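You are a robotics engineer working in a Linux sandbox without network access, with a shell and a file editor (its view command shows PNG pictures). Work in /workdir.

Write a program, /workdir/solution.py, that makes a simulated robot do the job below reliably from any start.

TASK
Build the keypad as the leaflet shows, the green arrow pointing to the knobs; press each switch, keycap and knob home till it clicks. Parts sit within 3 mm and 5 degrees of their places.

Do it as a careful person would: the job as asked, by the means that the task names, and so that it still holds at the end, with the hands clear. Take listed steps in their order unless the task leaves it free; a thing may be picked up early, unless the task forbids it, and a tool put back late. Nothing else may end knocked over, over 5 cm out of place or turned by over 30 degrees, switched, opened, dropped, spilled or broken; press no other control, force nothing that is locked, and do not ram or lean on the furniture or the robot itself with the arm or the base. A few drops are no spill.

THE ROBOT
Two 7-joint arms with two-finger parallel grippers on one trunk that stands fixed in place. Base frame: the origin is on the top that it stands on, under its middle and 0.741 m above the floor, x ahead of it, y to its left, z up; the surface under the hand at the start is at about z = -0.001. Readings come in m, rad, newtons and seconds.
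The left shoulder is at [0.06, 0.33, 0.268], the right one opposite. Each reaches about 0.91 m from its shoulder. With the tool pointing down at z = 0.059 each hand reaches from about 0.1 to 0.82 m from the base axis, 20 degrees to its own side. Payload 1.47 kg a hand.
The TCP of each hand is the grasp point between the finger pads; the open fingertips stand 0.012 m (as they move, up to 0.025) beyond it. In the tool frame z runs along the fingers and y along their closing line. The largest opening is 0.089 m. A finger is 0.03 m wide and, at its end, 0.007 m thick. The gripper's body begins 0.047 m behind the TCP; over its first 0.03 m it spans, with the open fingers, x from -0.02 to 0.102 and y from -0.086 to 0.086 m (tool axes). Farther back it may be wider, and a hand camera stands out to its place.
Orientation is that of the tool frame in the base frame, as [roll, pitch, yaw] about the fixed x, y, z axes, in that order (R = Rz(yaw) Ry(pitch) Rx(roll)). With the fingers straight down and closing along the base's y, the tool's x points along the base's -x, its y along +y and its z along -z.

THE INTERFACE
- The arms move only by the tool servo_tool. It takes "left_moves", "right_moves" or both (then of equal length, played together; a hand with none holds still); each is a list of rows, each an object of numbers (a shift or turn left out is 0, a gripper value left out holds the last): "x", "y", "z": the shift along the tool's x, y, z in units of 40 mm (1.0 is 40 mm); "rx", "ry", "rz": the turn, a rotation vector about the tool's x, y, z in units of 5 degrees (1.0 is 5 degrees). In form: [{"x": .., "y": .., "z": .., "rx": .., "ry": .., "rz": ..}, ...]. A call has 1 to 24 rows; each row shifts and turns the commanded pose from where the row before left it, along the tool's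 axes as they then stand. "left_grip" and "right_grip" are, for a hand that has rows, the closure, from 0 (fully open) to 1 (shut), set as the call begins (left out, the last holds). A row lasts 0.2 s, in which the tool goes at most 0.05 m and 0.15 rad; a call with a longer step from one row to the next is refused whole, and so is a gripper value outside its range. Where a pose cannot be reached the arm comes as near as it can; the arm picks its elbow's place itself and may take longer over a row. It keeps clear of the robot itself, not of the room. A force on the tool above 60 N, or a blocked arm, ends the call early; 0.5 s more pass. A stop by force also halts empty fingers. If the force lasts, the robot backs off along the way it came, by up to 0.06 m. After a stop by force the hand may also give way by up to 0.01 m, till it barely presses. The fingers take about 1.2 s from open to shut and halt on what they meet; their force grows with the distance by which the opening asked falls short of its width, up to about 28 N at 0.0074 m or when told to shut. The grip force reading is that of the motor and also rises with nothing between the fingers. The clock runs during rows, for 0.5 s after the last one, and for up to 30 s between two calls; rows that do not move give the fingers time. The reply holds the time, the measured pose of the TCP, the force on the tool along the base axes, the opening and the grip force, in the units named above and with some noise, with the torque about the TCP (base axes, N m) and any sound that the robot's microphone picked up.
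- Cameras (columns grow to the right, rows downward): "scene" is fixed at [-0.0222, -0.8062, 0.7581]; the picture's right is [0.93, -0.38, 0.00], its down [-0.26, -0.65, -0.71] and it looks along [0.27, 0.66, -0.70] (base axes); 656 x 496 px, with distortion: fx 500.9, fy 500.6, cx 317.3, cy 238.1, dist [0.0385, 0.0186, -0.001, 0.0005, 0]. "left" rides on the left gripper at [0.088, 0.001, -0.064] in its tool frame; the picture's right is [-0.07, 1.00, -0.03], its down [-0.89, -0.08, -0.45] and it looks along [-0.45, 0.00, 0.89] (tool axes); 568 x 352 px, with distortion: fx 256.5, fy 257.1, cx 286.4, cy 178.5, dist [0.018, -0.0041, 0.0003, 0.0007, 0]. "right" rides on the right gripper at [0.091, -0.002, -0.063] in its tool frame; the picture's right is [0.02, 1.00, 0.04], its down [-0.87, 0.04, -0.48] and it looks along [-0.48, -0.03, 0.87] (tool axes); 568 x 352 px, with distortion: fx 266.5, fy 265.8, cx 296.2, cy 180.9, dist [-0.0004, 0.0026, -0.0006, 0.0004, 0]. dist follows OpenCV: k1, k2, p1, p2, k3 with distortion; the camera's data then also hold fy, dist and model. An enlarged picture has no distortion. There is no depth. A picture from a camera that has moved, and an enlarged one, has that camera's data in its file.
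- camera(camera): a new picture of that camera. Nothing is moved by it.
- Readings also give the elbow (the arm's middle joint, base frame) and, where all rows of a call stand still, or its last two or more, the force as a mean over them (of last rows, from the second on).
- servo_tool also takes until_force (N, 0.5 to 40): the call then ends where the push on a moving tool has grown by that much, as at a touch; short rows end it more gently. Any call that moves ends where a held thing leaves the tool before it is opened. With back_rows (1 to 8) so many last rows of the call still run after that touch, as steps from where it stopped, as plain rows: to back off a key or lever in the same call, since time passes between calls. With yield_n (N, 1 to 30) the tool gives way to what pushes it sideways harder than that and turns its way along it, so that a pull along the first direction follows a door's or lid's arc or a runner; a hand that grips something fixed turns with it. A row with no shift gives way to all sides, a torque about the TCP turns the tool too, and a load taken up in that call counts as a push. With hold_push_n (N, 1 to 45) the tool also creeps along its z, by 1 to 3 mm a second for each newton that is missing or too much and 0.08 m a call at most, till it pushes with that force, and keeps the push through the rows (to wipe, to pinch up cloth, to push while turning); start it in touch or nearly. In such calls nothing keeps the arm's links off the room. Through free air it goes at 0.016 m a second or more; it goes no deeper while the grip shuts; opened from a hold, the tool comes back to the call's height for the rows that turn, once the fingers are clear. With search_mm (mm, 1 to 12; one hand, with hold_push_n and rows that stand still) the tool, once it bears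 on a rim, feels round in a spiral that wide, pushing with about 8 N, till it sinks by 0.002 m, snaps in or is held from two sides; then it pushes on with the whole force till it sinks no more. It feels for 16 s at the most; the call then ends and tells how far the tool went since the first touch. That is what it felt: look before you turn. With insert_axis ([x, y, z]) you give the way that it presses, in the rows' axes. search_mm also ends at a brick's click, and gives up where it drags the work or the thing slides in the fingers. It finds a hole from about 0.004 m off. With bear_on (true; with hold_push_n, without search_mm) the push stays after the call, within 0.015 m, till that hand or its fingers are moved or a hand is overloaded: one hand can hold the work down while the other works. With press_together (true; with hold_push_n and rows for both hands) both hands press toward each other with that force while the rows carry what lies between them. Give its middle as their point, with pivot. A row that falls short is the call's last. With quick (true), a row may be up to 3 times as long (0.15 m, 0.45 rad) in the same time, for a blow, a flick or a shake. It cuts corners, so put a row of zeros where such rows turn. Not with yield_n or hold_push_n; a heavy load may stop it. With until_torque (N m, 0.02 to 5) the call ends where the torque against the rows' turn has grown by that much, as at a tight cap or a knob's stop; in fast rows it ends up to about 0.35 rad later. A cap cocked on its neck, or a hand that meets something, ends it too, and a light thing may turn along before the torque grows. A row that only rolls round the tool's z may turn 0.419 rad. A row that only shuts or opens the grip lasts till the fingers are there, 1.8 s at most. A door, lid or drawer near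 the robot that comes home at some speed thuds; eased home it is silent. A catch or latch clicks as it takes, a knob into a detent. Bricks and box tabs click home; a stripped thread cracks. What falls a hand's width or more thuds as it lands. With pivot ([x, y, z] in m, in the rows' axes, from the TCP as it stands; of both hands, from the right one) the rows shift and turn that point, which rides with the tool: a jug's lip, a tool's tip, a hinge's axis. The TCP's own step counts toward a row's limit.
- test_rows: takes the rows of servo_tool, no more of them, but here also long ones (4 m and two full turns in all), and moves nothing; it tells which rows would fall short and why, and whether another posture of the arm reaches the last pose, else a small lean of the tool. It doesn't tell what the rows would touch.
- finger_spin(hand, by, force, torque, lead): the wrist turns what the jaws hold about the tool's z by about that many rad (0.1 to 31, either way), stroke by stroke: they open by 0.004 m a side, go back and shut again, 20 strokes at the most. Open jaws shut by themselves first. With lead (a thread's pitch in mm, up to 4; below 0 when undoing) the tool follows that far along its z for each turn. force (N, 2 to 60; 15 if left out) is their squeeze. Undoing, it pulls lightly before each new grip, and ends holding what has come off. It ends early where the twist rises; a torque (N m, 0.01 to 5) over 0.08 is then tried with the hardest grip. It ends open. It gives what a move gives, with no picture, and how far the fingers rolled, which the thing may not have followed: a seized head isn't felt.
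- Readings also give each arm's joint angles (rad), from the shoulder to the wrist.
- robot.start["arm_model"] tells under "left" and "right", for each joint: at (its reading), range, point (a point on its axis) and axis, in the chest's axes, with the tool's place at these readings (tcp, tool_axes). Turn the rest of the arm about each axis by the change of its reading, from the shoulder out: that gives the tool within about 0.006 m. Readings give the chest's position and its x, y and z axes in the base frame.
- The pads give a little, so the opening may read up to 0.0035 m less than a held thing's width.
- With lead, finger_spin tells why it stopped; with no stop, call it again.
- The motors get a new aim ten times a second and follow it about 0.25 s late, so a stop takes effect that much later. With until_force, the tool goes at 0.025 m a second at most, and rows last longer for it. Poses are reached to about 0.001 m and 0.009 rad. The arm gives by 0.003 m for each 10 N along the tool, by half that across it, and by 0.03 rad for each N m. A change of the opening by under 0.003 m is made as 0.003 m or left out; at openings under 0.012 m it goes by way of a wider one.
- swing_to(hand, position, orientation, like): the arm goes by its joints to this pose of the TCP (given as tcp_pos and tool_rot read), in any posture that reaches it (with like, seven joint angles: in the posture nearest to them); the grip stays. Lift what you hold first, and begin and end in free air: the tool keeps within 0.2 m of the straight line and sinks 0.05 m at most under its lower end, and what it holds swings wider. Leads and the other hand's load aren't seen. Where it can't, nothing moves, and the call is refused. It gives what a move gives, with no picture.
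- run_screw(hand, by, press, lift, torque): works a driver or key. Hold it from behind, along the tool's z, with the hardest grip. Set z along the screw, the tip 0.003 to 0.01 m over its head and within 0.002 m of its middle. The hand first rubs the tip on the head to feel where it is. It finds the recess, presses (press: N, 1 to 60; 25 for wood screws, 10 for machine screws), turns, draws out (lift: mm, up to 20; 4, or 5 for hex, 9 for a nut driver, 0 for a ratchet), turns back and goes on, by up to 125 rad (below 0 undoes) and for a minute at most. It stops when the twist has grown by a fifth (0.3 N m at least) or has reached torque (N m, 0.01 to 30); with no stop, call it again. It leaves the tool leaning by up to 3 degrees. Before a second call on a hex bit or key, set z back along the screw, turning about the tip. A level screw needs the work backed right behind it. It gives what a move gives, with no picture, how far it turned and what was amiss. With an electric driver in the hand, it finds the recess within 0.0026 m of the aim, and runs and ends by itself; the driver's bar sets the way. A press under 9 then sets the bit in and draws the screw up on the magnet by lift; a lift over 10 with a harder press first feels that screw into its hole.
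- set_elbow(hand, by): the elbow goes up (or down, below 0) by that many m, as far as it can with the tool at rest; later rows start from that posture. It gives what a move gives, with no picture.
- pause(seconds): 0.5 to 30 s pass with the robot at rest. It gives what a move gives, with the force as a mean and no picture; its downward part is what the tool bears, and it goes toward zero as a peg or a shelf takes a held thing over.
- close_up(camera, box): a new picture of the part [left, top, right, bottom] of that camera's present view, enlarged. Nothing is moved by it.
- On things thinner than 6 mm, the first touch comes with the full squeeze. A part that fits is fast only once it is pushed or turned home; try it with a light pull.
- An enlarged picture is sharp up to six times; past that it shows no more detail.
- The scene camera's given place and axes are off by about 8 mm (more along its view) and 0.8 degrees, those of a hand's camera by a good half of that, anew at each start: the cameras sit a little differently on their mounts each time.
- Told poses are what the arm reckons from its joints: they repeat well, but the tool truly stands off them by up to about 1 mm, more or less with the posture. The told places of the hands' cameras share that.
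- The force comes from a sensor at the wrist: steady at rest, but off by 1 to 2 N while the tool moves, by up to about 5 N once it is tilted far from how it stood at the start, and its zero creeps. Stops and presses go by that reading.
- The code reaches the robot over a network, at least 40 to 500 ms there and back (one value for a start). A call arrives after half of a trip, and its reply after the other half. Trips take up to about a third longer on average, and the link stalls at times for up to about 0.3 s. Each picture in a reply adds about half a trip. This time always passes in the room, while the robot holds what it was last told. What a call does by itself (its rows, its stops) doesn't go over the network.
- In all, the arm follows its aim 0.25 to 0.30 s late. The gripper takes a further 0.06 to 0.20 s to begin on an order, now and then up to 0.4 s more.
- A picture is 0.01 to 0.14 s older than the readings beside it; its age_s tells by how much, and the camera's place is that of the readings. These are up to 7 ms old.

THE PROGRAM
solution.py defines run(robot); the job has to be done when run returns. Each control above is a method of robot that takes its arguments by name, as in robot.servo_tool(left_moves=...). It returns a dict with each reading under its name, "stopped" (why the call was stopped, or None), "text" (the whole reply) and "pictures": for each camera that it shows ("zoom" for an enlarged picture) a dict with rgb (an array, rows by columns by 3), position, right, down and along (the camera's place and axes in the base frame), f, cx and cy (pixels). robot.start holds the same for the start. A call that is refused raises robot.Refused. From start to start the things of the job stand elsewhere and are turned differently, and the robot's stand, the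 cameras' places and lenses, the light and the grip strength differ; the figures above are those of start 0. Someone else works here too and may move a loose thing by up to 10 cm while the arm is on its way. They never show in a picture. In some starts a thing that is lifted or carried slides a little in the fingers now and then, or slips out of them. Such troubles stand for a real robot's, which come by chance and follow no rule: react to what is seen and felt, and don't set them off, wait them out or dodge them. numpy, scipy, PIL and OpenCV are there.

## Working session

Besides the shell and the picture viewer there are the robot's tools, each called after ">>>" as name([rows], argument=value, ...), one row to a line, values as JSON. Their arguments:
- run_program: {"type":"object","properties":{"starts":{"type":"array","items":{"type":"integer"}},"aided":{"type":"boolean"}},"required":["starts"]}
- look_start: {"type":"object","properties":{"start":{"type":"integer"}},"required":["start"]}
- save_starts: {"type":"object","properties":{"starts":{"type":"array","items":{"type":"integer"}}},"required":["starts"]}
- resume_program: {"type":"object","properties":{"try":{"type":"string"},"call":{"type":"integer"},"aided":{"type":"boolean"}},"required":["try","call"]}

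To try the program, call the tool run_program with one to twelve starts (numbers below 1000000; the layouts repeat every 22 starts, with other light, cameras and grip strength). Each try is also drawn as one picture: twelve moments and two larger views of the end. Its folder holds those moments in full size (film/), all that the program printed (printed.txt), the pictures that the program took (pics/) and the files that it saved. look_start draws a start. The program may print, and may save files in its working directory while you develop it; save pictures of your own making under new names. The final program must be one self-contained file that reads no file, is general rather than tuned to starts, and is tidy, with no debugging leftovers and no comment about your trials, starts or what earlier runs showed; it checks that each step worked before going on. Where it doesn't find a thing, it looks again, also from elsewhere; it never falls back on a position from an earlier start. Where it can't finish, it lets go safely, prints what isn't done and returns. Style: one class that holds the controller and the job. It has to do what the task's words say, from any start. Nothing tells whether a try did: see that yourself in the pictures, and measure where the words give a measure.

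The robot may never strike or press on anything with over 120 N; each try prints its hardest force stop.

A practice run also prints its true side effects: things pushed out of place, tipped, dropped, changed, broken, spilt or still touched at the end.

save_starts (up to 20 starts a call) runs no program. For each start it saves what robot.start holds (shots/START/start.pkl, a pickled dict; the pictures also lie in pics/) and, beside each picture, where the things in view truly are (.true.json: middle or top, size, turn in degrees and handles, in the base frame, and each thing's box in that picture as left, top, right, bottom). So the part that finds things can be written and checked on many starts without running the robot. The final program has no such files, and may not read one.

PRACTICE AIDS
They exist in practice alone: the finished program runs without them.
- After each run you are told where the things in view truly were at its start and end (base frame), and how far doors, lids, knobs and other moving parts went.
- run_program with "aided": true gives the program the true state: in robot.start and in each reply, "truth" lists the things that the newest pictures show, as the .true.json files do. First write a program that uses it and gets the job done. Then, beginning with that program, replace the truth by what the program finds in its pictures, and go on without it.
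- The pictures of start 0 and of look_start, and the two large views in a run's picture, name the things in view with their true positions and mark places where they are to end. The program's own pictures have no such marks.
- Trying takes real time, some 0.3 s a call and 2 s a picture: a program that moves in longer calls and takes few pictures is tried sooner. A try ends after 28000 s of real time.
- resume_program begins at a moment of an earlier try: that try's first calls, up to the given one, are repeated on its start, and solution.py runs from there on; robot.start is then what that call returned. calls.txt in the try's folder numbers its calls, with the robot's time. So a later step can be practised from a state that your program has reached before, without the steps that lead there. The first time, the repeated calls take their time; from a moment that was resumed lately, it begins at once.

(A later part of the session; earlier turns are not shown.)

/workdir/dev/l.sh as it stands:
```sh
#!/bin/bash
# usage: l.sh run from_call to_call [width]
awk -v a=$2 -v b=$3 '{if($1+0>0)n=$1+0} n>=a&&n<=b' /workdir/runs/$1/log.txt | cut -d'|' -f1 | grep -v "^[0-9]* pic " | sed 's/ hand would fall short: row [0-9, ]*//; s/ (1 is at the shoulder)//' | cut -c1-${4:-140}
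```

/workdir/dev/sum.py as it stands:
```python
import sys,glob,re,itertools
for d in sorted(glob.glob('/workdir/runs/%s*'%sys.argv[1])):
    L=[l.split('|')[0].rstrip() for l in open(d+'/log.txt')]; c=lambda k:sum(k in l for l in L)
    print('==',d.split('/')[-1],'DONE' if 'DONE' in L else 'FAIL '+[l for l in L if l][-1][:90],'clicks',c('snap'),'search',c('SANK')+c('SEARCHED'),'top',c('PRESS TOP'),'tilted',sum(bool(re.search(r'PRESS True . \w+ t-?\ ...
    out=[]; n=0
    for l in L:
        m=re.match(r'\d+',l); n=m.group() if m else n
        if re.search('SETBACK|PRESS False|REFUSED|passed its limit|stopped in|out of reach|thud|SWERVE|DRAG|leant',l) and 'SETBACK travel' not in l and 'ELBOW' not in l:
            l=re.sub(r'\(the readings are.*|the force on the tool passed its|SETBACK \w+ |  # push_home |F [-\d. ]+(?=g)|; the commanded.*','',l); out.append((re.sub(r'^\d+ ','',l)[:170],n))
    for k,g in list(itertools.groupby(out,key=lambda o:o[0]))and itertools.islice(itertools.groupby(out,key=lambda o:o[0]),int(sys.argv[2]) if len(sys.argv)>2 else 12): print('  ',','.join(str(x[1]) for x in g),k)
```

>>> run_program(starts=[308,309,310,311,312,313,314,315,316,317,318,319])

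```text
start 308: the program ran to its end; ended at 924 s after 622 calls; force stops 0; side effects: none; picture: runs/026_start308/film.png
truly, at the start (base frame, m): keypad case middle [0.093, -0.158, 0.017], turned -72.0 degrees; key switch middle [0.289, -0.05, 0.008], turned 49.0 degrees; purple keycap middle [0.362, -0.185, 0.006], turned -117.0 degrees; key switch middle [0.422, 0.284, 0.008], turned -129.0 degrees; green keycap middle [0.416, -0.093, 0.006], turned -91.0 degrees; key switch middle [0.427, 0.137, 0.008], turned -163.0 degrees; blue keycap middle [0.233, -0.375, 0.006], turned -27.0 degrees; key switch middle [0.335, -0.026, 0.008], turned 14.0 degrees; yellow keycap middle [0.297, -0.107, 0.006], turned -147.0 degrees; key switch middle [0.416, -0.049, 0.008], turned 111.0 degrees; red keycap middle [0.295, -0.489, 0.006], turned 137.0 degrees; key switch middle [0.471, 0.214, 0.008], turned 114.0 degrees; white keycap middle [0.308, -0.152, 0.006], turned 24.0 degrees; black keycap middle [0.449, -0.343, 0.006], turned -163.0 degrees; brass knob middle [0.374, -0.347, 0.008], turned -63.0 degrees; brass knob middle [0.242, -0.42, 0.008], turned -173.0 degrees
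truly, at the end (base frame, m): keypad case middle [0.093, -0.157, 0.017], turned -72.0 degrees; key switch middle [0.053, -0.109, 0.025], turned 18.0 degrees; purple keycap middle [0.099, -0.107, 0.034], turned -72.0 degrees; key switch middle [0.061, -0.132, 0.025], turned -162.0 degrees; green keycap middle [0.106, -0.131, 0.034], turned -72.0 degrees; key switch middle [0.068, -0.156, 0.025], turned 18.0 degrees; key switch middle [0.099, -0.107, 0.025], turned 18.0 degrees; yellow keycap middle [0.053, -0.109, 0.034], turned -162.0 degrees; key switch middle [0.114, -0.154, 0.025], turned 108.0 degrees; key switch middle [0.076, -0.179, 0.025], turned -72.0 degrees; white keycap middle [0.068, -0.156, 0.034], turned -162.0 degrees; black keycap middle [0.076, -0.179, 0.034], turned 18.0 degrees; brass knob middle [0.129, -0.202, 0.032], turned -155.0 degrees; brass knob middle [0.087, -0.215, 0.032], turned 167.0 degrees
The keypad is built.

start 309: the program ran to its end; ended at 777 s after 585 calls; force stops 0; side effects: none; picture: runs/026_start309/film.png
truly, at the start (base frame, m): keypad case middle [0.219, 0.15, 0.009], turned -104.0 degrees; key switch middle [0.335, 0.132, -0.001], turned -3.0 degrees; purple keycap middle [0.37, -0.002, -0.002], turned -34.0 degrees; key switch middle [0.433, 0.214, -0.001], turned 137.0 degrees; green keycap middle [0.205, 0.022, -0.002], turned -2.0 degrees; key switch middle [0.499, 0.332, -0.001], turned -55.0 degrees; black keycap middle [0.396, -0.194, -0.002], turned -4.0 degrees; key switch middle [0.253, 0.337, -0.001], turned -89.0 degrees; yellow keycap middle [0.295, -0.002, -0.002], turned 130.0 degrees; key switch middle [0.307, 0.235, -0.001], turned 10.0 degrees; white keycap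 middle [0.529, -0.193, -0.002], turned 174.0 degrees; key switch middle [0.39, 0.219, -0.001], turned -112.0 degrees; red keycap middle [0.375, -0.123, -0.002], turned 175.0 degrees; key switch middle [0.36, 0.052, -0.001], turned -78.0 degrees; blue keycap middle [0.174, -0.185, -0.002], turned 142.0 degrees; brass knob middle [0.27, -0.107, -0.001], turned -160.0 degrees
truly, at the end (base frame, m): keypad case middle [0.213, 0.234, 0.009], turned -107.0 degrees; key switch middle [0.208, 0.299, 0.017], turned -107.0 degrees; purple keycap middle [0.248, 0.274, 0.027], turned -17.0 degrees; key switch middle [0.193, 0.25, 0.017], turned 163.0 degrees; green keycap middle [0.24, 0.249, 0.027], turned -107.0 degrees; key switch middle [0.186, 0.226, 0.017], turned 163.0 degrees; black keycap middle [0.233, 0.225, 0.027], turned -17.0 degrees; key switch middle [0.233, 0.225, 0.017], turned -107.0 degrees; yellow keycap middle [0.208, 0.299, 0.027], turned 164.0 degrees; key switch middle [0.201, 0.275, 0.017], turned 73.0 degrees; white keycap middle [0.201, 0.275, 0.027], turned 163.0 degrees; key switch middle [0.24, 0.249, 0.017], turned -17.0 degrees; red keycap middle [0.193, 0.25, 0.027], turned -107.0 degrees; key switch middle [0.248, 0.274, 0.017], turned -17.0 degrees; blue keycap middle [0.186, 0.226, 0.027], turned 163.0 degrees; brass knob middle [0.174, 0.189, 0.025], turned -157.0 degrees
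The keypad is built.

start 310: the program ran to its end; ended at 764 s after 551 calls; force stops 0; side effects: none; picture: runs/026_start310/film.png
truly, at the start (base frame, m): keypad case middle [0.181, 0.074, 0.016], turned -10.0 degrees; key switch middle [0.411, 0.144, 0.006], turned 36.0 degrees; black keycap middle [0.336, -0.02, 0.005], turned 102.0 degrees; key switch middle [0.249, 0.521, 0.006], turned -69.0 degrees; green keycap middle [0.281, -0.063, 0.005], turned 136.0 degrees; key switch middle [0.314, 0.168, 0.006], turned 64.0 degrees; white keycap middle [0.342, -0.171, 0.005], turned -82.0 degrees; key switch middle [0.339, 0.066, 0.006], turned 33.0 degrees; yellow keycap middle [0.384, -0.007, 0.005], turned 82.0 degrees; key switch middle [0.304, 0.127, 0.006], turned 51.0 degrees; purple keycap middle [0.38, -0.122, 0.005], turned -49.0 degrees; key switch middle [0.171, 0.22, 0.006], turned 53.0 degrees; blue keycap middle [0.284, -0.124, 0.005], turned -143.0 degrees; key switch middle [0.372, 0.158, 0.006], turned 5.0 degrees; red keycap middle [0.258, -0.314, 0.005], turned -111.0 degrees; brass knob middle [0.463, -0.277, 0.006], turned -156.0 degrees
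truly, at the end (base frame, m): keypad case middle [0.158, 0.002, 0.016], turned -1.0 degrees; key switch middle [0.148, -0.021, 0.024], turned 89.0 degrees; black keycap middle [0.111, 0.024, 0.034], turned 89.0 degrees; key switch middle [0.174, -0.022, 0.024], turned -91.0 degrees; green keycap middle [0.136, 0.024, 0.034], turned -1.0 degrees; key switch middle [0.097, -0.021, 0.024], turned -91.0 degrees; white keycap middle [0.162, 0.023, 0.034], turned -91.0 degrees; key switch middle [0.136, 0.024, 0.024], turned -1.0 degrees; yellow keycap middle [0.097, -0.021, 0.034], turned 89.0 degrees; key switch middle [0.162, 0.023, 0.024], turned 89.0 degrees; purple keycap middle [0.123, -0.021, 0.034], turned -91.0 degrees; blue keycap middle [0.148, -0.021, 0.034], turned 179.0 degrees; key switch middle [0.111, 0.024, 0.024], turned -1.0 degrees; red keycap middle [0.174, -0.022, 0.034], turned -91.0 degrees; brass knob middle [0.212, -0.023, 0.032], turned -154.0 degrees; brass knob middle [0.213, 0.023, 0.032], turned 112.0 degrees
The keypad is built.

start 311: the program ran to its end; ended at 748 s after 518 calls; force stops 0; side effects: none; picture: runs/026_start311/film.png
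truly, at the start (base frame, m): keypad case middle [0.197, 0.063, 0.016], turned 81.0 degrees; key switch middle [0.203, 0.178, 0.007], turned -134.0 degrees; black keycap middle [0.306, -0.064, 0.005], turned 150.0 degrees; key switch middle [0.195, 0.313, 0.007], turned -6.0 degrees; green keycap middle [0.428, 0.08, 0.005], turned -122.0 degrees; key switch middle [0.367, 0.124, 0.007], turned 101.0 degrees; purple keycap middle [0.159, -0.146, 0.005], turned -99.0 degrees; key switch middle [0.444, 0.403, 0.007], turned 7.0 degrees; yellow keycap middle [0.386, -0.148, 0.005], turned 3.0 degrees; key switch middle [0.414, 0.145, 0.007], turned 155.0 degrees; blue keycap middle [0.363, 0.032, 0.005], turned -9.0 degrees; key switch middle [0.408, 0.437, 0.007], turned -140.0 degrees; white keycap middle [0.287, 0.129, 0.005], turned -92.0 degrees; key switch middle [0.287, 0.035, 0.007], turned -91.0 degrees; red keycap middle [0.327, 0.23, 0.005], turned -147.0 degrees; brass knob middle [0.325, -0.26, 0.007], turned -50.0 degrees
truly, at the end (base frame, m): keypad case middle [0.197, 0.064, 0.016], turned 81.0 degrees; black keycap middle [0.168, 0.02, 0.034], turned 171.0 degrees; key switch middle [0.222, 0.076, 0.024], turned 81.0 degrees; green keycap middle [0.172, 0.046, 0.034], turned 81.0 degrees; key switch middle [0.176, 0.071, 0.024], turned 81.0 degrees; purple keycap middle [0.176, 0.071, 0.034], turned -99.0 degrees; key switch middle [0.168, 0.02, 0.024], turned -9.0 degrees; yellow keycap middle [0.21, 0.001, 0.034], turned -9.0 degrees; key switch middle [0.21, 0.001, 0.024], turned 171.0 degrees; blue keycap middle [0.214, 0.026, 0.034], turned -9.0 degrees; key switch middle [0.218, 0.051, 0.024], turned -99.0 degrees; white keycap middle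 [0.218, 0.051, 0.034], turned -99.0 degrees; key switch middle [0.172, 0.046, 0.024], turned -99.0 degrees; red keycap middle [0.222, 0.076, 0.034], turned 171.0 degrees; brass knob middle [0.228, 0.114, 0.032], turned -37.0 degrees; brass knob middle [0.184, 0.121, 0.032], turned 66.0 degrees
The keypad is built.

start 312: the program ran to its end; ended at 698 s after 575 calls; force stops 0; side effects: none; picture: runs/026_start312/film.png
truly, at the start (base frame, m): keypad case middle [0.36, -0.145, 0.012], turned -67.0 degrees; key switch middle [0.368, 0.041, 0.003], turned 162.0 degrees; blue keycap middle [0.398, -0.367, 0.001], turned 62.0 degrees; green keycap middle [0.202, -0.098, 0.001], turned -167.0 degrees; key switch middle [0.412, 0.002, 0.003], turned -74.0 degrees; purple keycap middle [0.518, -0.372, 0.001], turned 156.0 degrees; key switch middle [0.431, 0.052, 0.003], turned -64.0 degrees; yellow keycap middle [0.3, -0.323, 0.001], turned 97.0 degrees; key switch middle [0.342, -0.022, 0.003], turned -69.0 degrees; red keycap middle [0.386, -0.292, 0.001], turned -100.0 degrees; key switch middle [0.226, 0.115, 0.003], turned -137.0 degrees; white keycap middle [0.313, 0.016, 0.001], turned 15.0 degrees; key switch middle [0.1, 0.168, 0.003], turned 0.0 degrees; black keycap middle [0.492, -0.275, 0.001], turned 107.0 degrees; brass knob middle [0.261, -0.214, 0.003], turned -90.0 degrees; brass knob middle [0.192, -0.04, 0.003], turned 101.0 degrees
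truly, at the end (base frame, m): keypad case middle [0.363, -0.152, 0.012], turned -66.0 degrees; key switch middle [0.373, -0.124, 0.02], turned 114.0 degrees; blue keycap middle [0.363, -0.101, 0.03], turned 24.0 degrees; key switch middle [0.348, -0.176, 0.02], turned 114.0 degrees; green keycap middle [0.373, -0.124, 0.03], turned -66.0 degrees; key switch middle [0.338, -0.153, 0.02], turned -66.0 degrees; purple keycap middle [0.383, -0.147, 0.03], turned 114.0 degrees; key switch middle [0.383, -0.147, 0.02], turned -66.0 degrees; yellow keycap middle [0.317, -0.107, 0.03], turned 113.0 degrees; key switch middle [0.363, -0.101, 0.02], turned -67.0 degrees; red keycap middle [0.328, -0.13, 0.03], turned -67.0 degrees; key switch middle [0.317, -0.107, 0.02], turned -157.0 degrees; white keycap middle [0.338, -0.153, 0.03], turned 24.0 degrees; black keycap middle [0.348, -0.176, 0.03], turned 113.0 degrees; brass knob middle [0.363, -0.211, 0.028], turned -97.0 degrees; brass knob middle [0.404, -0.193, 0.028], turned 100.0 degrees
The keypad is built.

start 313: the program ran to its end; ended at 772 s after 474 calls; force stops 0; side effects: none; picture: runs/026_start313/film.png
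truly, at the start (base frame, m): keypad case middle [0.232, -0.102, 0.01], turned 3.0 degrees; key switch middle [0.251, 0.227, 0.0], turned -168.0 degrees; purple keycap middle [0.387, -0.062, -0.001], turned -57.0 degrees; key switch middle [0.392, -0.105, 0.0], turned 50.0 degrees; green keycap middle [0.232, -0.231, -0.001], turned 165.0 degrees; key switch middle [0.124, 0.006, 0.0], turned -178.0 degrees; black keycap middle [0.357, -0.467, -0.001], turned -48.0 degrees; key switch middle [0.401, -0.218, 0.0], turned 77.0 degrees; yellow keycap middle [0.294, -0.193, -0.001], turned 121.0 degrees; key switch middle [0.251, 0.28, 0.0], turned -32.0 degrees; white keycap middle [0.34, -0.197, -0.001], turned 44.0 degrees; key switch middle [0.104, 0.072, 0.0], turned 151.0 degrees; red keycap middle [0.388, -0.014, -0.001], turned -52.0 degrees; key switch middle [0.138, 0.251, 0.0], turned 170.0 degrees; blue keycap middle [0.447, -0.369, -0.001], turned 43.0 degrees; brass knob middle [0.337, 0.036, 0.0], turned 157.0 degrees
truly, at the end (base frame, m): keypad case middle [0.233, -0.102, 0.01], turned 3.0 degrees; purple keycap middle [0.185, -0.084, 0.027], turned -87.0 degrees; key switch middle [0.185, -0.084, 0.017], turned 4.0 degrees; green keycap middle [0.21, -0.083, 0.027], turned 4.0 degrees; black keycap middle [0.235, -0.081, 0.027], turned 3.0 degrees; yellow keycap middle [0.176, -0.129, 0.027], turned 94.0 degrees; white keycap middle [0.2, -0.127, 0.027], turned 4.0 degrees; red keycap middle [0.225, -0.126, 0.027], turned 4.0 degrees; key switch middle [0.25, -0.124, 0.017], turned -176.0 degrees; blue keycap middle [0.25, -0.124, 0.027], turned 4.0 degrees; brass knob middle [0.285, -0.078, 0.025], turned 163.0 degrees; brass knob middle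 [0.287, -0.122, 0.025], turned -10.0 degrees; leaflet middle [0.563, 0.058, 0.134], turned -47.0 degrees
The keypad is built.

start 314: the program ran to its end; ended at 982 s after 695 calls; force stops 0; side effects: none; picture: runs/026_start314/film.png
truly, at the start (base frame, m): keypad case middle [0.339, 0.11, 0.017], turned -92.0 degrees; black keycap middle [0.25, -0.041, 0.006], turned 94.0 degrees; key switch middle [0.161, 0.019, 0.007], turned 39.0 degrees; green keycap middle [0.312, -0.088, 0.006], turned 18.0 degrees; key switch middle [0.128, 0.149, 0.007], turned 91.0 degrees; white keycap middle [0.263, -0.215, 0.006], turned 2.0 degrees; key switch middle [0.38, 0.337, 0.007], turned 171.0 degrees; yellow keycap middle [0.207, 0.016, 0.006], turned -162.0 degrees; key switch middle [0.331, 0.281, 0.007], turned 120.0 degrees; purple keycap middle [0.446, -0.168, 0.006], turned 95.0 degrees; key switch middle [0.379, 0.281, 0.007], turned -133.0 degrees; blue keycap middle [0.185, -0.112, 0.006], turned 35.0 degrees; key switch middle [0.367, 0.426, 0.007], turned -47.0 degrees; red keycap middle [0.31, 0.231, 0.006], turned 80.0 degrees; brass knob middle [0.431, -0.24, 0.007], turned -103.0 degrees; brass knob middle [0.287, -0.17, 0.007], turned 50.0 degrees
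truly, at the end (base frame, m): keypad case middle [0.344, 0.116, 0.017], turned -92.0 degrees; key switch middle [0.367, 0.163, 0.025], turned 88.0 degrees; black keycap middle [0.367, 0.163, 0.035], turned 89.0 degrees; key switch middle [0.366, 0.138, 0.025], turned 88.0 degrees; green keycap middle [0.366, 0.138, 0.035], turned -91.0 degrees; key switch middle [0.321, 0.152, 0.025], turned 178.0 degrees; white keycap middle [0.365, 0.112, 0.035], turned 88.0 degrees; key switch middle [0.32, 0.101, 0.025], turned 178.0 degrees; yellow keycap middle [0.322, 0.177, 0.035], turned -91.0 degrees; key switch middle [0.322, 0.177, 0.025], turned 88.0 degrees; purple keycap middle [0.321, 0.152, 0.035], turned 88.0 degrees; key switch middle [0.32, 0.126, 0.025], turned 178.0 degrees; blue keycap middle [0.32, 0.126, 0.035], turned 88.0 degrees; key switch middle [0.365, 0.112, 0.025], turned -2.0 degrees; red keycap middle [0.32, 0.101, 0.035], turned 88.0 degrees; brass knob middle [0.364, 0.06, 0.033], turned -119.0 degrees
The keypad is built.

start 315: the program ran to its end; ended at 670 s after 418 calls; force stops 0; side effects: none; picture: runs/026_start315/film.png
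truly, at the start (base frame, m): keypad case middle [0.136, 0.03, 0.013], turned -65.0 degrees; key switch middle [0.041, 0.16, 0.003], turned -33.0 degrees; black keycap middle [0.332, -0.323, 0.002], turned 3.0 degrees; key switch middle [0.096, 0.205, 0.003], turned 32.0 degrees; green keycap middle [0.328, -0.379, 0.002], turned 122.0 degrees; key switch middle [0.214, 0.094, 0.003], turned -80.0 degrees; purple keycap middle [0.339, -0.247, 0.002], turned 119.0 degrees; key switch middle [0.138, 0.369, 0.003], turned 121.0 degrees; yellow keycap middle [0.271, 0.045, 0.002], turned 69.0 degrees; key switch middle [0.328, 0.109, 0.003], turned -87.0 degrees; blue keycap middle [0.254, -0.042, 0.002], turned -165.0 degrees; key switch middle [0.363, 0.287, 0.003], turned 71.0 degrees; white keycap middle [0.278, -0.075, 0.002], turned 65.0 degrees; key switch middle [0.226, 0.381, 0.003], turned -45.0 degrees; red keycap middle [0.244, -0.101, 0.002], turned -76.0 degrees; brass knob middle [0.277, -0.158, 0.003], turned -17.0 degrees
truly, at the end (base frame, m): keypad case middle [0.136, 0.028, 0.013], turned -65.0 degrees; key switch middle [0.147, 0.058, 0.021], turned -65.0 degrees; black keycap middle [0.332, -0.323, 0.002], turned 3.0 degrees; key switch middle [0.1, 0.05, 0.021], turned 25.0 degrees; green keycap middle [0.328, -0.379, 0.002], turned 122.0 degrees; key switch middle [0.136, 0.081, 0.021], turned -155.0 degrees; purple keycap middle [0.339, -0.247, 0.002], turned 119.0 degrees; key switch middle [0.138, 0.369, 0.003], turned 121.0 degrees; yellow keycap middle [0.271, 0.045, 0.002], turned 69.0 degrees; key switch middle [0.158, 0.034, 0.021], turned -65.0 degrees; blue keycap middle [0.254, -0.042, 0.002], turned -165.0 degrees; key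 switch middle [0.09, 0.074, 0.021], turned 25.0 degrees; white keycap middle [0.278, -0.075, 0.002], turned 65.0 degrees; key switch middle [0.111, 0.027, 0.021], turned 115.0 degrees; red keycap middle [0.244, -0.101, 0.002], turned -76.0 degrees; brass knob middle [0.277, -0.158, 0.003], turned -17.0 degrees
Stopped: a part is out of reach. Not fitted: switch in seat 7, black in seat 1, green in seat 2, purple in seat 3, yellow in seat 4, blue in seat 5, white in seat 6, red in seat 7, knob in seat 8, knob in seat 9.

start 316: the program ran to its end; ended at 1149 s after 691 calls; force stops 0; side effects: none; picture: runs/026_start316/film.png
truly, at the start (base frame, m): keypad case middle [0.321, -0.002, 0.014], turned 72.0 degrees; key switch middle [0.455, 0.31, 0.005], turned -76.0 degrees; purple keycap middle [0.198, -0.088, 0.004], turned 7.0 degrees; key switch middle [0.216, 0.132, 0.005], turned -35.0 degrees; green keycap middle [0.269, 0.221, 0.004], turned 65.0 degrees; key switch middle [0.182, 0.264, 0.005], turned -76.0 degrees; red keycap middle [0.364, -0.299, 0.004], turned -133.0 degrees; key switch middle [0.381, -0.137, 0.005], turned -54.0 degrees; yellow keycap middle [0.43, 0.028, 0.004], turned -61.0 degrees; key switch middle [0.391, 0.456, 0.005], turned 4.0 degrees; black keycap middle [0.306, -0.199, 0.004], turned -45.0 degrees; key switch middle [0.315, 0.144, 0.005], turned -109.0 degrees; blue keycap middle [0.465, -0.231, 0.004], turned -58.0 degrees; key switch middle [0.258, 0.161, 0.005], turned -125.0 degrees; white keycap middle [0.382, 0.129, 0.004], turned 17.0 degrees; brass knob middle [0.224, -0.191, 0.005], turned 56.0 degrees
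truly, at the end (base frame, m): keypad case middle [0.32, -0.004, 0.014], turned 71.0 degrees; key switch middle [0.339, -0.02, 0.022], turned -109.0 degrees; purple keycap middle [0.286, -0.04, 0.031], turned 71.0 degrees; green keycap middle [0.294, -0.017, 0.031], turned 71.0 degrees; key switch middle [0.347, 0.003, 0.022], turned 70.0 degrees; red keycap middle [0.302, 0.006, 0.031], turned -109.0 degrees; key switch middle [0.286, -0.04, 0.022], turned -19.0 degrees; yellow keycap middle [0.323, -0.066, 0.031], turned -109.0 degrees; black keycap middle [0.331, -0.043, 0.031], turned 71.0 degrees; blue keycap middle [0.339, -0.02, 0.031], turned -19.0 degrees; white keycap middle [0.347, 0.003, 0.031], turned -19.0 degrees; brass knob middle [0.318, 0.052, 0.029], turned 55.0 degrees; brass knob middle [0.359, 0.038, 0.029], turned -175.0 degrees; leaflet middle [0.587, 0.13, 0.138], turned -99.0 degrees
The keypad is built.

start 317: the program ran to its end; ended at 751 s after 568 calls; force stops 0; side effects: none; picture: runs/026_start317/film.png
truly, at the start (base frame, m): keypad case middle [0.27, -0.06, 0.014], turned -1.0 degrees; key switch middle [0.309, 0.065, 0.004], turned 36.0 degrees; purple keycap middle [0.25, -0.19, 0.003], turned 10.0 degrees; key switch middle [0.21, 0.398, 0.004], turned -77.0 degrees; green keycap middle [0.392, 0.122, 0.003], turned -24.0 degrees; key switch middle [0.466, 0.214, 0.004], turned 16.0 degrees; black keycap middle [0.284, -0.385, 0.003], turned 94.0 degrees; key switch middle [0.489, 0.169, 0.004], turned -85.0 degrees; yellow keycap middle [0.274, -0.222, 0.003], turned 58.0 degrees; key switch middle [0.243, 0.072, 0.004], turned 56.0 degrees; white keycap middle [0.156, -0.477, 0.003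], turned -94.0 degrees; key switch middle [0.373, 0.2, 0.004], turned 84.0 degrees; red keycap middle [0.178, -0.235, 0.003], turned -106.0 degrees; key switch middle [0.42, 0.153, 0.004], turned -14.0 degrees; blue keycap middle [0.324, -0.152, 0.003], turned 95.0 degrees; brass knob middle [0.181, -0.299, 0.004], turned -64.0 degrees
truly, at the end (base frame, m): keypad case middle [0.272, -0.065, 0.014], turned -1.0 degrees; purple keycap middle [0.226, -0.042, 0.032], turned -2.0 degrees; green keycap middle [0.251, -0.043, 0.032], turned -1.0 degrees; key switch middle [0.212, -0.087, 0.022], turned 89.0 degrees; black keycap middle [0.276, -0.044, 0.032], turned 179.0 degrees; key switch middle [0.287, -0.088, 0.022], turned -1.0 degrees; yellow keycap middle [0.212, -0.087, 0.032], turned -2.0 degrees; key switch middle [0.276, -0.044, 0.022], turned 89.0 degrees; white keycap middle [0.237, -0.087, 0.032], turned -2.0 degrees; key switch middle [0.251, -0.043, 0.022], turned 89.0 degrees; red keycap middle [0.262, -0.088, 0.032], turned 179.0 degrees; key switch middle [0.237, -0.087, 0.022], turned -1.0 degrees; blue keycap middle [0.287, -0.088, 0.032], turned 89.0 degrees; brass knob middle [0.325, -0.089, 0.029], turned 170.0 degrees; brass knob middle [0.327, -0.045, 0.029], turned 161.0 degrees; leaflet middle [0.515, -0.087, 0.12], turned -95.0 degrees
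The keypad is built.

start 318: the program ran to its end; ended at 743 s after 581 calls; force stops 0; side effects: none; picture: runs/026_start318/film.png
truly, at the start (base frame, m): keypad case middle [0.301, -0.034, 0.015], turned -12.0 degrees; key switch middle [0.127, 0.15, 0.006], turned 45.0 degrees; purple keycap middle [0.284, -0.27, 0.004], turned 67.0 degrees; key switch middle [0.111, 0.206, 0.006], turned 101.0 degrees; green keycap middle [0.222, 0.102, 0.004], turned 96.0 degrees; key switch middle [0.223, 0.062, 0.006], turned 88.0 degrees; key switch middle [0.33, -0.149, 0.006], turned 157.0 degrees; yellow keycap middle [0.298, 0.093, 0.004], turned 75.0 degrees; key switch middle [0.44, 0.316, 0.006], turned -93.0 degrees; white keycap middle [0.288, -0.17, 0.004], turned -21.0 degrees; key switch middle [0.186, 0.382, 0.006], turned -112.0 degrees; key switch middle [0.263, 0.083, 0.006], turned -86.0 degrees; blue keycap middle [0.379, -0.181, 0.004], turned -21.0 degrees; brass knob middle [0.429, -0.267, 0.006], turned 53.0 degrees; leaflet middle [0.57, -0.019, 0.136], turned -97.0 degrees
truly, at the end (base frame, m): keypad case middle [0.301, -0.034, 0.015], turned -12.0 degrees; key switch middle [0.263, -0.049, 0.023], turned 78.0 degrees; purple keycap middle [0.26, -0.004, 0.033], turned -13.0 degrees; key switch middle [0.287, -0.054, 0.023], turned 167.0 degrees; green keycap middle [0.284, -0.009, 0.033], turned -13.0 degrees; key switch middle [0.284, -0.009, 0.023], turned 77.0 degrees; black keycap middle [0.308, -0.015, 0.033], turned -13.0 degrees; key switch middle [0.308, -0.015, 0.023], turned 168.0 degrees; yellow keycap middle [0.239, -0.044, 0.033], turned 77.0 degrees; key switch middle [0.239, -0.044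, 0.023], turned -103.0 degrees; white keycap middle [0.263, -0.049, 0.033], turned -13.0 degrees; key switch middle [0.311, -0.06, 0.023], turned -102.0 degrees; red keycap middle [0.287, -0.054, 0.033], turned 77.0 degrees; key switch middle [0.26, -0.004, 0.023], turned -102.0 degrees; blue keycap middle [0.311, -0.06, 0.033], turned -102.0 degrees; brass knob middle [0.348, -0.068, 0.03], turned -19.0 degrees
The keypad is built.

start 319: the program ran to its end; ended at 716 s after 466 calls; force stops 0; side effects: none; picture: runs/026_start319/film.png
truly, at the start (base frame, m): keypad case middle [0.215, -0.036, 0.009], turned -169.0 degrees; key switch middle [0.173, 0.116, -0.001], turned 35.0 degrees; blue keycap middle [0.434, -0.379, -0.002], turned -118.0 degrees; key switch middle [0.127, 0.145, -0.001], turned -127.0 degrees; green keycap middle [0.409, 0.083, -0.002], turned 106.0 degrees; key switch middle [0.226, 0.311, -0.001], turned 24.0 degrees; purple keycap middle [0.311, -0.256, -0.002], turned -165.0 degrees; key switch middle [0.333, -0.071, -0.001], turned -129.0 degrees; yellow keycap middle [0.425, -0.153, -0.002], turned -68.0 degrees; key switch middle [0.416, -0.044, -0.001], turned -168.0 degrees; red keycap middle [0.326, 0.026, -0.002], turned -179.0 degrees; key switch middle [0.174, 0.033, -0.001], turned -64.0 degrees; white keycap middle [0.398, 0.017, -0.002], turned 53.0 degrees; key switch middle [0.279, 0.364, -0.001], turned -7.0 degrees; black keycap middle [0.513, -0.188, -0.002], turned -152.0 degrees; brass knob middle [0.23, -0.295, -0.001], turned 117.0 degrees
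truly, at the end (base frame, m): keypad case middle [0.216, -0.037, 0.009], turned -169.0 degrees; key switch middle [0.217, -0.058, 0.017], turned 11.0 degrees; blue keycap middle [0.265, -0.049, 0.027], turned -79.0 degrees; key switch middle [0.269, -0.003, 0.017], turned -169.0 degrees; green keycap middle [0.241, -0.054, 0.027], turned -169.0 degrees; purple keycap middle [0.217, -0.058, 0.027], turned -169.0 degrees; key switch middle [0.265, -0.049, 0.017], turned -169.0 degrees; yellow keycap middle [0.269, -0.003, 0.027], turned -80.0 degrees; key switch middle [0.241, -0.054, 0.017], turned -169.0 degrees; red keycap middle [0.245, -0.008, 0.027], turned -169.0 degrees; key switch middle [0.221, -0.013, 0.017], turned 11.0 degrees; white keycap middle [0.221, -0.013, 0.027], turned 11.0 degrees; key switch middle [0.196, -0.017, 0.017], turned 12.0 degrees; black keycap middle [0.196, -0.017, 0.027], turned -169.0 degrees; brass knob middle [0.159, -0.024, 0.024], turned 86.0 degrees; brass knob middle [0.168, -0.068, 0.024], turned 97.0 degrees
The keypad is built.
```

```bash
cd /workdir && python dev/sum.py 026 14 | cut -c1-170; dev/l.sh 026_start315 225 330 230 | grep -v "survey\|find_part" | head -50
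```

```text
== 026_start308 DONE clicks 16 search 1 top 3 tilted 5 unreach 7 thud 0
   208 the switch could not be taken where it was seen
   274 let_go/rise l t401 [67.5 -155.8 38.9 107.9 -0.3] g18.8 left hand out of reach, approached as far as the arm can: row 2 (row 2: the arm would meet the other arm; sh
   274 the left hand was short of its aim
   294 the switch did not go in
   438 the red did not go in
== 026_start309 DONE clicks 16 search 2 top 6 tilted 2 unreach 5 thud 0
   24,42,59,72 the left hand did not touch the plate
== 026_start310 DONE clicks 16 search 0 top 4 tilted 0 unreach 0 thud 0
   38 the left hand did not touch the plate
== 026_start311 DONE clicks 16 search 1 top 5 tilted 0 unreach 0 thud 0
   409 the red could not be taken where it was seen
== 026_start312 DONE clicks 16 search 2 top 7 tilted 0 unreach 1 thud 0
   126 the switch could not be taken where it was seen
== 026_start313 DONE clicks 16 search 0 top 1 tilted 1 unreach 0 thud 0
== 026_start314 DONE clicks 16 search 0 top 9 tilted 0 unreach 0 thud 0
   486,494 the red could not be taken where it was seen
   498 DRAG red [308.7 230.7 -1.4] yaw 80.3
   502 the red was hemmed in
   511,521 the red could not be taken where it was seen
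   525 DRAG red [301.8 228.4 -1.4] yaw 80.1
   529 the red was hemmed in
   538 the red could not be taken where it was seen
   542 DRAG red [299.8 226.1 -1.4] yaw 80.8
   546 the red was hemmed in
   550 DRAG red [296.5 224.2 -1.4] yaw 1.8
   554 the red was hemmed in
== 026_start315 FAIL GAVE UP clicks 6 search 2 top 0 tilted 1 unreach 97 thud 0
   271 DRAG switch [138.0 369.7 -5.2] yaw 31.0
   271 a part is out of reach
   309 DRAG switch [137.0 370.0 -5.2] yaw 31.0
   309 a part is out of reach
   329 DRAG switch [137.1 369.9 -5.2] yaw 30.7
   329 a part is out of reach
   333 DRAG switch [137.1 369.9 -5.2] yaw 30.7
   333 a part is out of reach
   357 DRAG switch [136.8 369.4 -5.2] yaw 31.3
   357 a part is out of reach
   376 DRAG switch [139.4 369.5 -5.2] yaw 31.1
   376 a part is out of reach
   391 DRAG switch [138.5 369.8 -5.2] yaw 31.0
   391 a part is out of reach
== 026_start316 DONE clicks 16 search 4 top 7 tilted 0 unreach 0 thud 0
   462 PRESS False l black t-0 0.2 -0.3 7.1 > -0.1 1.1 3.2 SEARCHED push5 NOCLICK > -0.6 0.7 2.4
   482 PRESS False l black t-0 0.4 -0.0 7.5 > 0.9 0.8 3.3 SEARCHED push5 NOCLICK > 0.4 0.2 2.8
   500 PRESS False l black t0 -0.2 0.3 7.6 > -0.1 0.6 3.4 SEARCHED push5 NOCLICK > -0.1 0.5 2.8
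   510 the black did not go in
   558 pick/rise r t949 [464.4 -229.5 69.6 31.5 0.3] g0.0 stopped in row 5 (right hand): the held thing left the tool
   558 a part slipped out of the right hand
== 026_start317 DONE clicks 16 search 0 top 6 tilted 3 unreach 2 thud 0
== 026_start318 DONE clicks 16 search 3 top 7 tilted 2 unreach 4 thud 0
== 026_start319 DONE clicks 16 search 0 top 0 tilted 1 unreach 0 thud 0
   213 the switch could not be taken where it was seen
225 let_go/set_opening r t349 [89.6 73.9 23.5 24.5 -0.3] F -0.3 -0.2 -0.3 g18.8 
226 let_go/rise r t351 [91.1 74.0 65.1 24.4 -0.2] F -0.4 -0.1 -0.4 g18.8 
STEP 4 switch n 226 cpu 80
228 fetch/travel r t355 [113.6 179.9 66.3 -57.1 0.2] F -0.4 -0.3 -0.3 g21.6 
230 pick/feel r t360 [95.4 204.1 3.3 -57.5 -0.1] F -0.4 -0.4 -0.4 g21.6 
231 pick/set_opening r t361 [95.4 204.3 3.9 -57.5 -0.1] F -0.4 -0.2 -0.5 g13.2 
232 pick/rise r t363 [112.1 178.3 65.5 -57.5 -0.4] F -0.5 -0.1 -0.5 g13.2 
234 insert/travel r t365 [99.6 51.4 68.2 -65.1 0.2] F -0.3 -0.1 -0.5 g13.2 
  # find_held switch d[-1.5 0.1 0.9] r[0.2 1.7 -0.0] like 0.86
  # fit_case plate [136.3 28.9 18.8] yaw -65.3 like 0.80 seen 8
237 line_up/feel r t368 [100.8 50.5 29.9 -65.6 -0.5] F -0.2 -0.2 -0.3 g13.2 
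  # find_held switch d[0.3 -0.2 1.1] r[-0.2 0.5 0.2] like 0.79
  # fit_case plate [136.5 28.9 18.6] yaw -65.3 like 0.81 seen 9
240 settle/shift r t370 [100.7 50.6 31.2 -65.6 -0.5] F -0.3 -0.2 -0.3 g13.2 
241 push_home/shift r t372 [100.4 50.8 24.0 -65.6 -0.5] F -0.3 -0.3 0.6 g13.2 TOUCH 
242 press/shift r t373 [100.4 50.8 23.9 -65.6 -0.6] F 0.1 -1.7 6.5 g13.2 
243 press/shift r t374 [100.4 50.8 23.7 -65.6 -0.7] F -1.4 -2.7 12.4 g13.2 
244 press/shift r t376 [100.3 50.6 22.7 -65.5 -0.7] F -1.3 -3.0 16.6 g13.2 heard: snap 
245 press/shift r t376 [100.3 50.7 22.7 -65.6 -0.4] F -0.6 -2.2 5.1 g13.2 
  # push_home PRESS True r switch t-0 0.3 0.3 8.5 > -0.0 0.1 1.3 push4  > 0.1 -0.1 0.0
246 let_go/set_opening r t378 [100.3 50.6 22.7 -65.6 -0.4] F -0.2 -0.1 -0.3 g18.8 
247 let_go/rise r t380 [100.3 50.4 64.4 -65.5 -0.2] F -0.2 0.0 -0.4 g18.8 
STEP 5 switch n 247 cpu 81
  # travel FAILED left 218.8 374.9 9.6 45.4 -25.0
249 travel/park l t383 [357.2 32.6 324.3 14.8 0.1] F 0.6 0.0 0.6 g0.0 
251 fetch/travel r t386 [218.3 389.9 73.5 -44.6 -24.9] F -0.1 -0.3 -0.7 g22.0 
253 pick/feel r t391 [218.5 389.4 10.2 -44.6 -24.9] F -0.3 -0.2 -0.4 g22.0 
254 settle/shift r t392 [218.3 389.1 9.0 -44.6 -24.9] F -0.2 -0.2 -0.4 g22.0 
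255 pick/set_opening r t393 [218.3 389.2 9.0 -44.6 -24.9] F -0.1 -0.2 -0.4 g13.6 
256 pick/rise r t395 [218.5 389.6 74.1 -44.6 -24.9] F -0.2 -0.3 -0.8 g13.6 
258 insert/travel r t400 [115.6 18.6 72.5 114.7 -24.7] F -0.1 0.0 -0.2 g13.6 
  # find_held switch d[0.5 0.3 -0.3] r[0.1 1.5 -0.2] like 0.89
  # fit_case plate [136.4 28.5 18.5] yaw -65.2 like 0.77 seen 9
261 line_up/feel r t403 [115.1 17.7 34.7 114.7 -24.8] F 0.2 0.3 -0.3 g13.6 
  # find_held switch d[0.3 -0.3 0.1] r[0.1 0.3 -0.3] like 0.88
  # fit_case plate [136.1 28.6 18.2] yaw -65.2 like 0.75 seen 8
264 push_home/shift r t406 [115.4 17.3 27.9 114.7 -24.8] F 0.1 -0.3 0.3 g13.6 TOUCH 
265 press/shift r t407 [115.5 17.4 27.7 114.6 -24.9] F 0.0 -3.0 8.2 g13.6 
266 press/shift r t408 [115.4 17.3 26.5 114.5 -24.7] F 1.0 -3.2 13.4 g13.6 heard: snap 
267 press/shift r t409 [115.4 17.4 26.5 114.7 -24.7] F 0.4 -1.3 2.9 g13.6 
  # push_home PRESS True r switch t-25 -0.3 0.1 7.9 > -0.8 -0.0 1.1 push3  > -0.8 -0.1 -0.2
268 let_go/set_opening r t411 [115.6 17.6 25.5 114.7 -25.1] F -0.1 0.4 -0.2 g19.2 
269 let_go/rise r t412 [115.5 17.8 73.4 114.6 -24.8] F 0.0 0.2 -0.6 g19.2 
STEP 6 switch n 269 cpu 83
271 travel/park r t416 [320.8 -328.9 96.6 120.2 -0.2] F 0.0 0.3 -0.5 g19.2 
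  # travel FAILED left 140.6 371.2 5.5 31.0 -30.0
  # travel FAILED left 137.2 369.2 7.9 31.0 -30.0
  # travel FAILED left 132.9 366.6 10.7 31.0 -30.0
DRAG switch [138.0 369.7 -5.2] yaw 31.0
SETBACK drag_clear a part is out of reach
```

```bash
cd /workdir && grep -h "touch_plate\|fit_mount" runs/026_start309/log.txt runs/026_start310/log.txt runs/024_start48/log.txt| cut -d'|' -f1 | cut -c1-150; grep -h "touch_plate/feel" runs/026*/log.txt | cut -d'|' -f1 | cut -c1-120
```

```text
  # fit_mount [-3.2 -4.4 -3.3 -4.0 -0.9 -0.4] plate [212.9 231.8 7.8] yaw -106.8 s 0.9830 dis 0.06 n 4
  # fit_mount [-2.7 -4.4 -3.2 -3.5 -3.5 0.7] plate [213.1 231.9 7.4] yaw -106.9 s 0.9848 dis 0.19 n 6
  # fit_mount [-2.7 -4.8 -2.6 -3.5 -4.4 4.2] plate [213.0 232.0 7.0] yaw -107.1 s 0.9834 dis 0.14 n 5
  # fit_mount [-2.7 -4.3 -3.5 -4.3 -4.3 1.9] plate [213.2 232.1 8.3] yaw -107.0 s 0.9826 dis 0.10 n 4
  # fit_mount [-4.8 0.8 0.1 11.2 -8.1 1.8] plate [212.6 232.3 13.0] yaw -106.7 s 0.9828 dis 0.17 n 6
96 touch_plate/travel r t150 [203.8 199.1 66.3 -151.2 -0.4] F -0.5 0.3 0.0 g0.0 
97 calibrate/touch_plate r t151 [202.3 199.1 33.4 -151.7 0.3] F -0.5 -0.2 -0.4 g0.0 
98 touch_plate/feel r t156 [202.5 199.4 14.6 -151.7 0.0] F -0.6 -0.7 1.1 g0.0 
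99 touch_plate/feel r t158 [202.5 199.3 14.6 -151.7 0.0] F -0.5 -0.5 0.3 g0.0 TOUCH 
100 touch_plate/rise r t159 [202.6 199.8 67.1 -151.8 0.0] F -0.4 0.0 -0.2 g0.0 
  # fit_mount [-4.8 1.6 -1.3 11.2 -8.1 1.8] plate [212.6 232.3 14.6] yaw -106.7 s 0.9828 dis 0.17 n 6
  # fit_mount [-3.8 4.3 1.1 3.4 4.1 -10.0] plate [180.4 73.8 19.2] yaw -10.2 s 0.9797 dis 0.29 n 6
34 touch_plate/travel l t63 [180.5 73.9 67.2 169.8 -0.1] F -0.1 -0.3 0.2 g0.0 
35 calibrate/touch_plate l t64 [180.2 73.9 39.7 169.7 0.3] F -0.2 -0.1 0.4 g0.0 
36 touch_plate/feel l t69 [180.5 73.5 21.0 169.7 -0.2] F -0.2 -0.2 0.6 g0.0 
37 touch_plate/feel l t74 [180.5 73.4 2.7 169.7 -0.2] F -0.1 0.0 0.2 g0.0 
38 touch_plate/rise l t76 [180.3 73.9 67.2 169.7 -0.2] F 0.4 -0.2 0.4 g0.0 
  # fit_mount [-3.5 3.9 1.8 3.9 2.0 -7.4] plate [157.6 2.2 18.2] yaw -1.2 s 0.9800 dis 0.23 n 6
58 touch_plate/travel l t102 [191.6 1.6 66.1 43.8 -0.1] F 0.1 -0.1 0.7 g0.0 
59 calibrate/touch_plate l t104 [192.0 1.2 38.5 43.8 -0.1] F -0.1 -0.4 0.7 g0.0 
60 touch_plate/feel l t109 [192.1 1.2 21.3 43.9 -0.1] F 0.0 0.6 3.8 g0.0 
61 touch_plate/feel l t110 [192.2 0.9 21.3 43.9 -0.1] F -0.1 -0.3 1.2 g0.0 TOUCH 
62 touch_plate/rise l t112 [192.2 1.8 66.6 43.9 -0.1] F -0.1 -0.5 0.2 g0.0 
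  # fit_mount [-3.6 5.7 -0.7 3.9 2.0 -7.4] plate [157.6 2.2 21.3] yaw -1.2 s 0.9800 dis 0.23 n 6
  # fit_mount [-8.8 -3.4 -0.8 -5.4 2.4 6.5] plate [157.9 2.7 21.4] yaw -1.2 s 0.9824 dis 0.23 n 6
84 touch_plate/travel r t142 [192.8 1.5 69.8 -136.4 -0.2] F 0.0 0.5 -0.5 g0.0 
85 calibrate/touch_plate r t143 [192.6 2.0 41.4 -135.9 0.5] F -0.2 0.5 -0.5 g0.0 
86 touch_plate/feel r t148 [192.2 2.2 22.7 -136.2 0.1] F 0.1 0.5 -0.2 g0.0 
87 touch_plate/feel r t150 [192.2 2.6 21.7 -136.2 0.1] F -0.2 0.4 0.3 g0.0 TOUCH 
88 touch_plate/rise r t151 [192.4 2.1 69.7 -136.2 0.1] F -0.1 0.4 -0.3 g0.0 
  # fit_mount [-3.6 5.7 -0.9 3.8 2.0 -7.5] plate [157.6 2.2 21.3] yaw -1.2 s 0.9812 dis 0.21 n 6
  # fit_mount [-8.8 -3.3 -0.8 -5.3 2.4 6.5] plate [157.9 2.7 21.7] yaw -1.2 s 0.9812 dis 0.22 n 6
  # fit_mount [-0.0 -0.9 -1.0 -5.8 -0.8 1.9] plate [360.5 -144.8 14.1] yaw -67.1 s 0.9634 dis 0.16 n 5
23 touch_plate/travel r t34 [374.2 -175.4 66.3 -111.8 -0.3] F -0.5 0.4 -0.4 g0.0 
24 calibrate/touch_plate r t35 [373.6 -176.1 34.7 -112.3 0.1] F -0.6 0.2 -0.5 g0.0 
25 touch_plate/feel r t40 [374.0 -175.6 -1.7 -111.8 0.0] F -0.2 0.1 -0.7 g0.0 
26 touch_plate/rise r t42 [373.6 -176.1 66.7 -111.8 0.0] F -0.5 0.6 -0.5 g0.0 
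  # fit_mount [-0.2 -0.4 -1.7 -4.9 0.1 0.5] plate [436.5 -150.1 14.7] yaw -64.3 s 0.9648 dis 0.24 n 6
46 touch_plate/travel r t69 [451.3 -180.3 67.1 160.9 0.0] F -0.7 0.1 -0.1 g0.0 
47 calibrate/touch_plate r t70 [450.5 -181.1 34.5 160.4 -0.2] F -0.6 0.0 0.0 g0.0 
48 touch_plate/feel r t73 [450.9 -181.1 17.6 160.3 -0.1] F -0.9 0.5 0.1 g0.0 TOUCH 
49 touch_plate/rise r t75 [451.0 -181.1 67.0 160.3 -0.2] F -0.2 -0.3 -0.2 g0.0 
  # fit_mount [-0.3 1.3 -4.1 -5.0 0.1 0.6] plate [436.4 -150.1 17.6] yaw -64.3 s 0.9648 dis 0.24 n 6
  # fit_mount [0.9 0.5 -0.6 -4.8 5.3 6.1] plate [436.5 -149.7 18.0] yaw -64.4 s 0.9608 dis 0.14 n 6
72 touch_plate/travel l t113 [450.9 -179.7 66.5 70.7 0.4] F -0.4 0.1 0.0 g0.0 
73 calibrate/touch_plate l t114 [451.6 -179.7 37.7 70.7 -0.1] F -0.4 -0.5 0.2 g0.0 
74 touch_plate/feel l t118 [451.3 -180.2 17.3 70.7 -0.1] F -0.6 0.3 0.4 g0.0 TOUCH 
75 touch_plate/rise l t120 [451.3 -179.9 67.0 70.7 -0.1] F -0.4 -0.1 -0.5 g0.0 
  # fit_mount [-0.3 1.3 -3.7 -4.9 0.1 0.6] plate [436.4 -150.1 17.6] yaw -64.3 s 0.9628 dis 0.29 n 6
  # fit_mount [0.9 0.2 -0.3 -4.8 5.3 6.2] plate [436.5 -149.7 17.3] yaw -64.4 s 0.9628 dis 0.16 n 6
36 touch_plate/feel r t62 [78.1 -110.9 22.4 -72.2 0.0] F -0.1 -0.2 0.8 g0.0 
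37 touch_plate/feel r t63 [78.0 -111.0 22.4 -72.2 0.0] F -0.2 -0.2 0.1 g0.0 TOUCH 
71 touch_plate/feel l t121 [102.3 -188.3 24.9 62.7 -0.1] F -0.1 0.0 -0.2 g0.0 
72 touch_plate/feel l t124 [102.4 -188.2 22.0 62.7 -0.1] F 0.0 0.4 0.3 g0.0 TOUCH 
98 touch_plate/feel r t156 [202.5 199.4 14.6 -151.7 0.0] F -0.6 -0.7 1.1 g0.0 
99 touch_plate/feel r t158 [202.5 199.3 14.6 -151.7 0.0] F -0.5 -0.5 0.3 g0.0 TOUCH 
36 touch_plate/feel l t69 [180.5 73.5 21.0 169.7 -0.2] F -0.2 -0.2 0.6 g0.0 
37 touch_plate/feel l t74 [180.5 73.4 2.7 169.7 -0.2] F -0.1 0.0 0.2 g0.0 
60 touch_plate/feel l t109 [192.1 1.2 21.3 43.9 -0.1] F 0.0 0.6 3.8 g0.0 
61 touch_plate/feel l t110 [192.2 0.9 21.3 43.9 -0.1] F -0.1 -0.3 1.2 g0.0 TOUCH 
86 touch_plate/feel r t148 [192.2 2.2 22.7 -136.2 0.1] F 0.1 0.5 -0.2 g0.0 
87 touch_plate/feel r t150 [192.2 2.6 21.7 -136.2 0.1] F -0.2 0.4 0.3 g0.0 TOUCH 
42 touch_plate/feel l t88 [188.7 14.1 28.1 81.0 -0.1] F 0.2 0.3 1.2 g0.0 
43 touch_plate/feel l t91 [189.0 13.7 21.8 81.0 -0.1] F 0.2 -0.3 0.5 g0.0 TOUCH 
68 touch_plate/feel r t128 [202.2 96.7 35.1 -144.0 0.0] F -0.1 -0.4 -0.2 g0.0 
69 touch_plate/feel r t133 [202.6 96.8 22.4 -144.0 0.0] F -0.3 -1.0 0.6 g0.0 TOUCH 
21 touch_plate/feel r t35 [373.5 -175.7 18.2 -112.6 -0.2] F 0.0 0.3 0.5 g0.0 
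22 touch_plate/feel r t36 [373.3 -175.7 17.1 -112.4 -0.1] F -0.2 0.2 1.0 g0.0 TOUCH 
47 touch_plate/feel l t71 [373.8 -175.6 20.1 67.6 0.1] F 0.0 -0.5 -0.5 g0.0 
48 touch_plate/feel l t73 [373.8 -175.8 17.5 67.6 0.1] F 0.0 -0.4 0.1 g0.0 TOUCH 
27 touch_plate/feel r t53 [232.3 -101.7 14.8 -177.0 0.1] F 0.1 0.2 0.6 g0.0 TOUCH 
53 touch_plate/feel l t102 [265.1 -100.6 18.4 48.4 -0.1] F 0.0 0.1 0.3 g0.0 
54 touch_plate/feel l t104 [265.4 -100.9 14.7 48.4 -0.1] F 0.2 -0.5 0.7 g0.0 TOUCH 
31 touch_plate/feel l t48 [339.0 109.8 31.3 88.4 -0.1] F 0.1 -0.4 -0.3 g0.0 
32 touch_plate/feel l t52 [339.1 109.9 22.4 88.4 -0.1] F 0.2 -0.8 -0.2 g0.0 TOUCH 
57 touch_plate/feel r t90 [339.6 158.8 24.6 -92.0 -0.1] F 0.3 0.2 0.5 g0.0 
58 touch_plate/feel r t92 [339.6 159.0 21.9 -92.0 -0.1] F 0.1 0.1 0.9 g0.0 TOUCH 
33 touch_plate/feel l t66 [150.3 -1.4 28.2 69.6 -0.1] F 0.1 -0.1 0.0 g0.0 
34 touch_plate/feel l t70 [150.3 -1.3 18.2 69.6 -0.1] F 0.0 -0.2 0.7 g0.0 TOUCH 
54 touch_plate/feel r t107 [115.7 74.6 21.8 -65.0 -0.1] F -0.1 0.0 0.1 g0.0 
55 touch_plate/feel r t110 [115.5 74.7 18.5 -65.0 -0.1] F -0.1 0.0 0.4 g0.0 TOUCH 
29 touch_plate/feel r t55 [331.3 29.2 20.6 -62.9 0.0] F 0.0 0.2 0.7 g0.0 
30 touch_plate/feel r t57 [331.5 29.4 19.6 -62.9 0.0] F -0.7 -0.1 2.8 g0.0 TOUCH 
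56 touch_plate/feel l t103 [331.0 28.1 19.3 162.1 0.3] F 0.2 0.1 0.3 g0.0 TOUCH 
32 touch_plate/feel r t47 [303.8 -60.0 19.2 -90.8 -0.1] F 0.0 0.0 0.3 g0.0 TOUCH 
58 touch_plate/feel l t84 [270.6 -59.1 21.2 179.1 0.1] F -0.2 0.1 -0.2 g0.0 
59 touch_plate/feel l t86 [270.9 -59.6 19.0 179.1 0.1] F -0.1 -0.1 0.4 g0.0 TOUCH 
28 touch_plate/feel r t42 [334.2 -40.1 21.2 -102.4 0.0] F -0.1 -0.4 0.8 g0.0 TOUCH 
52 touch_plate/feel l t80 [333.4 -41.4 23.3 77.4 -0.5] F -0.2 -0.2 0.2 g0.0 
53 touch_plate/feel l t82 [333.9 -41.7 20.8 77.4 -0.5] F -0.1 0.2 0.3 g0.0 TOUCH 
35 touch_plate/feel r t62 [182.8 -42.1 16.8 -78.9 -0.2] F -0.3 0.2 0.4 g0.0 
36 touch_plate/feel r t64 [182.6 -41.8 14.3 -78.9 -0.2] F -0.5 0.0 0.7 g0.0 TOUCH 
61 touch_plate/feel l t105 [181.8 -42.0 20.4 146.1 0.3] F 0.0 -0.5 -0.1 g0.0 
62 touch_plate/feel l t108 [181.9 -42.2 14.4 146.1 -0.1] F 0.0 -0.2 0.6 g0.0 TOUCH 
```

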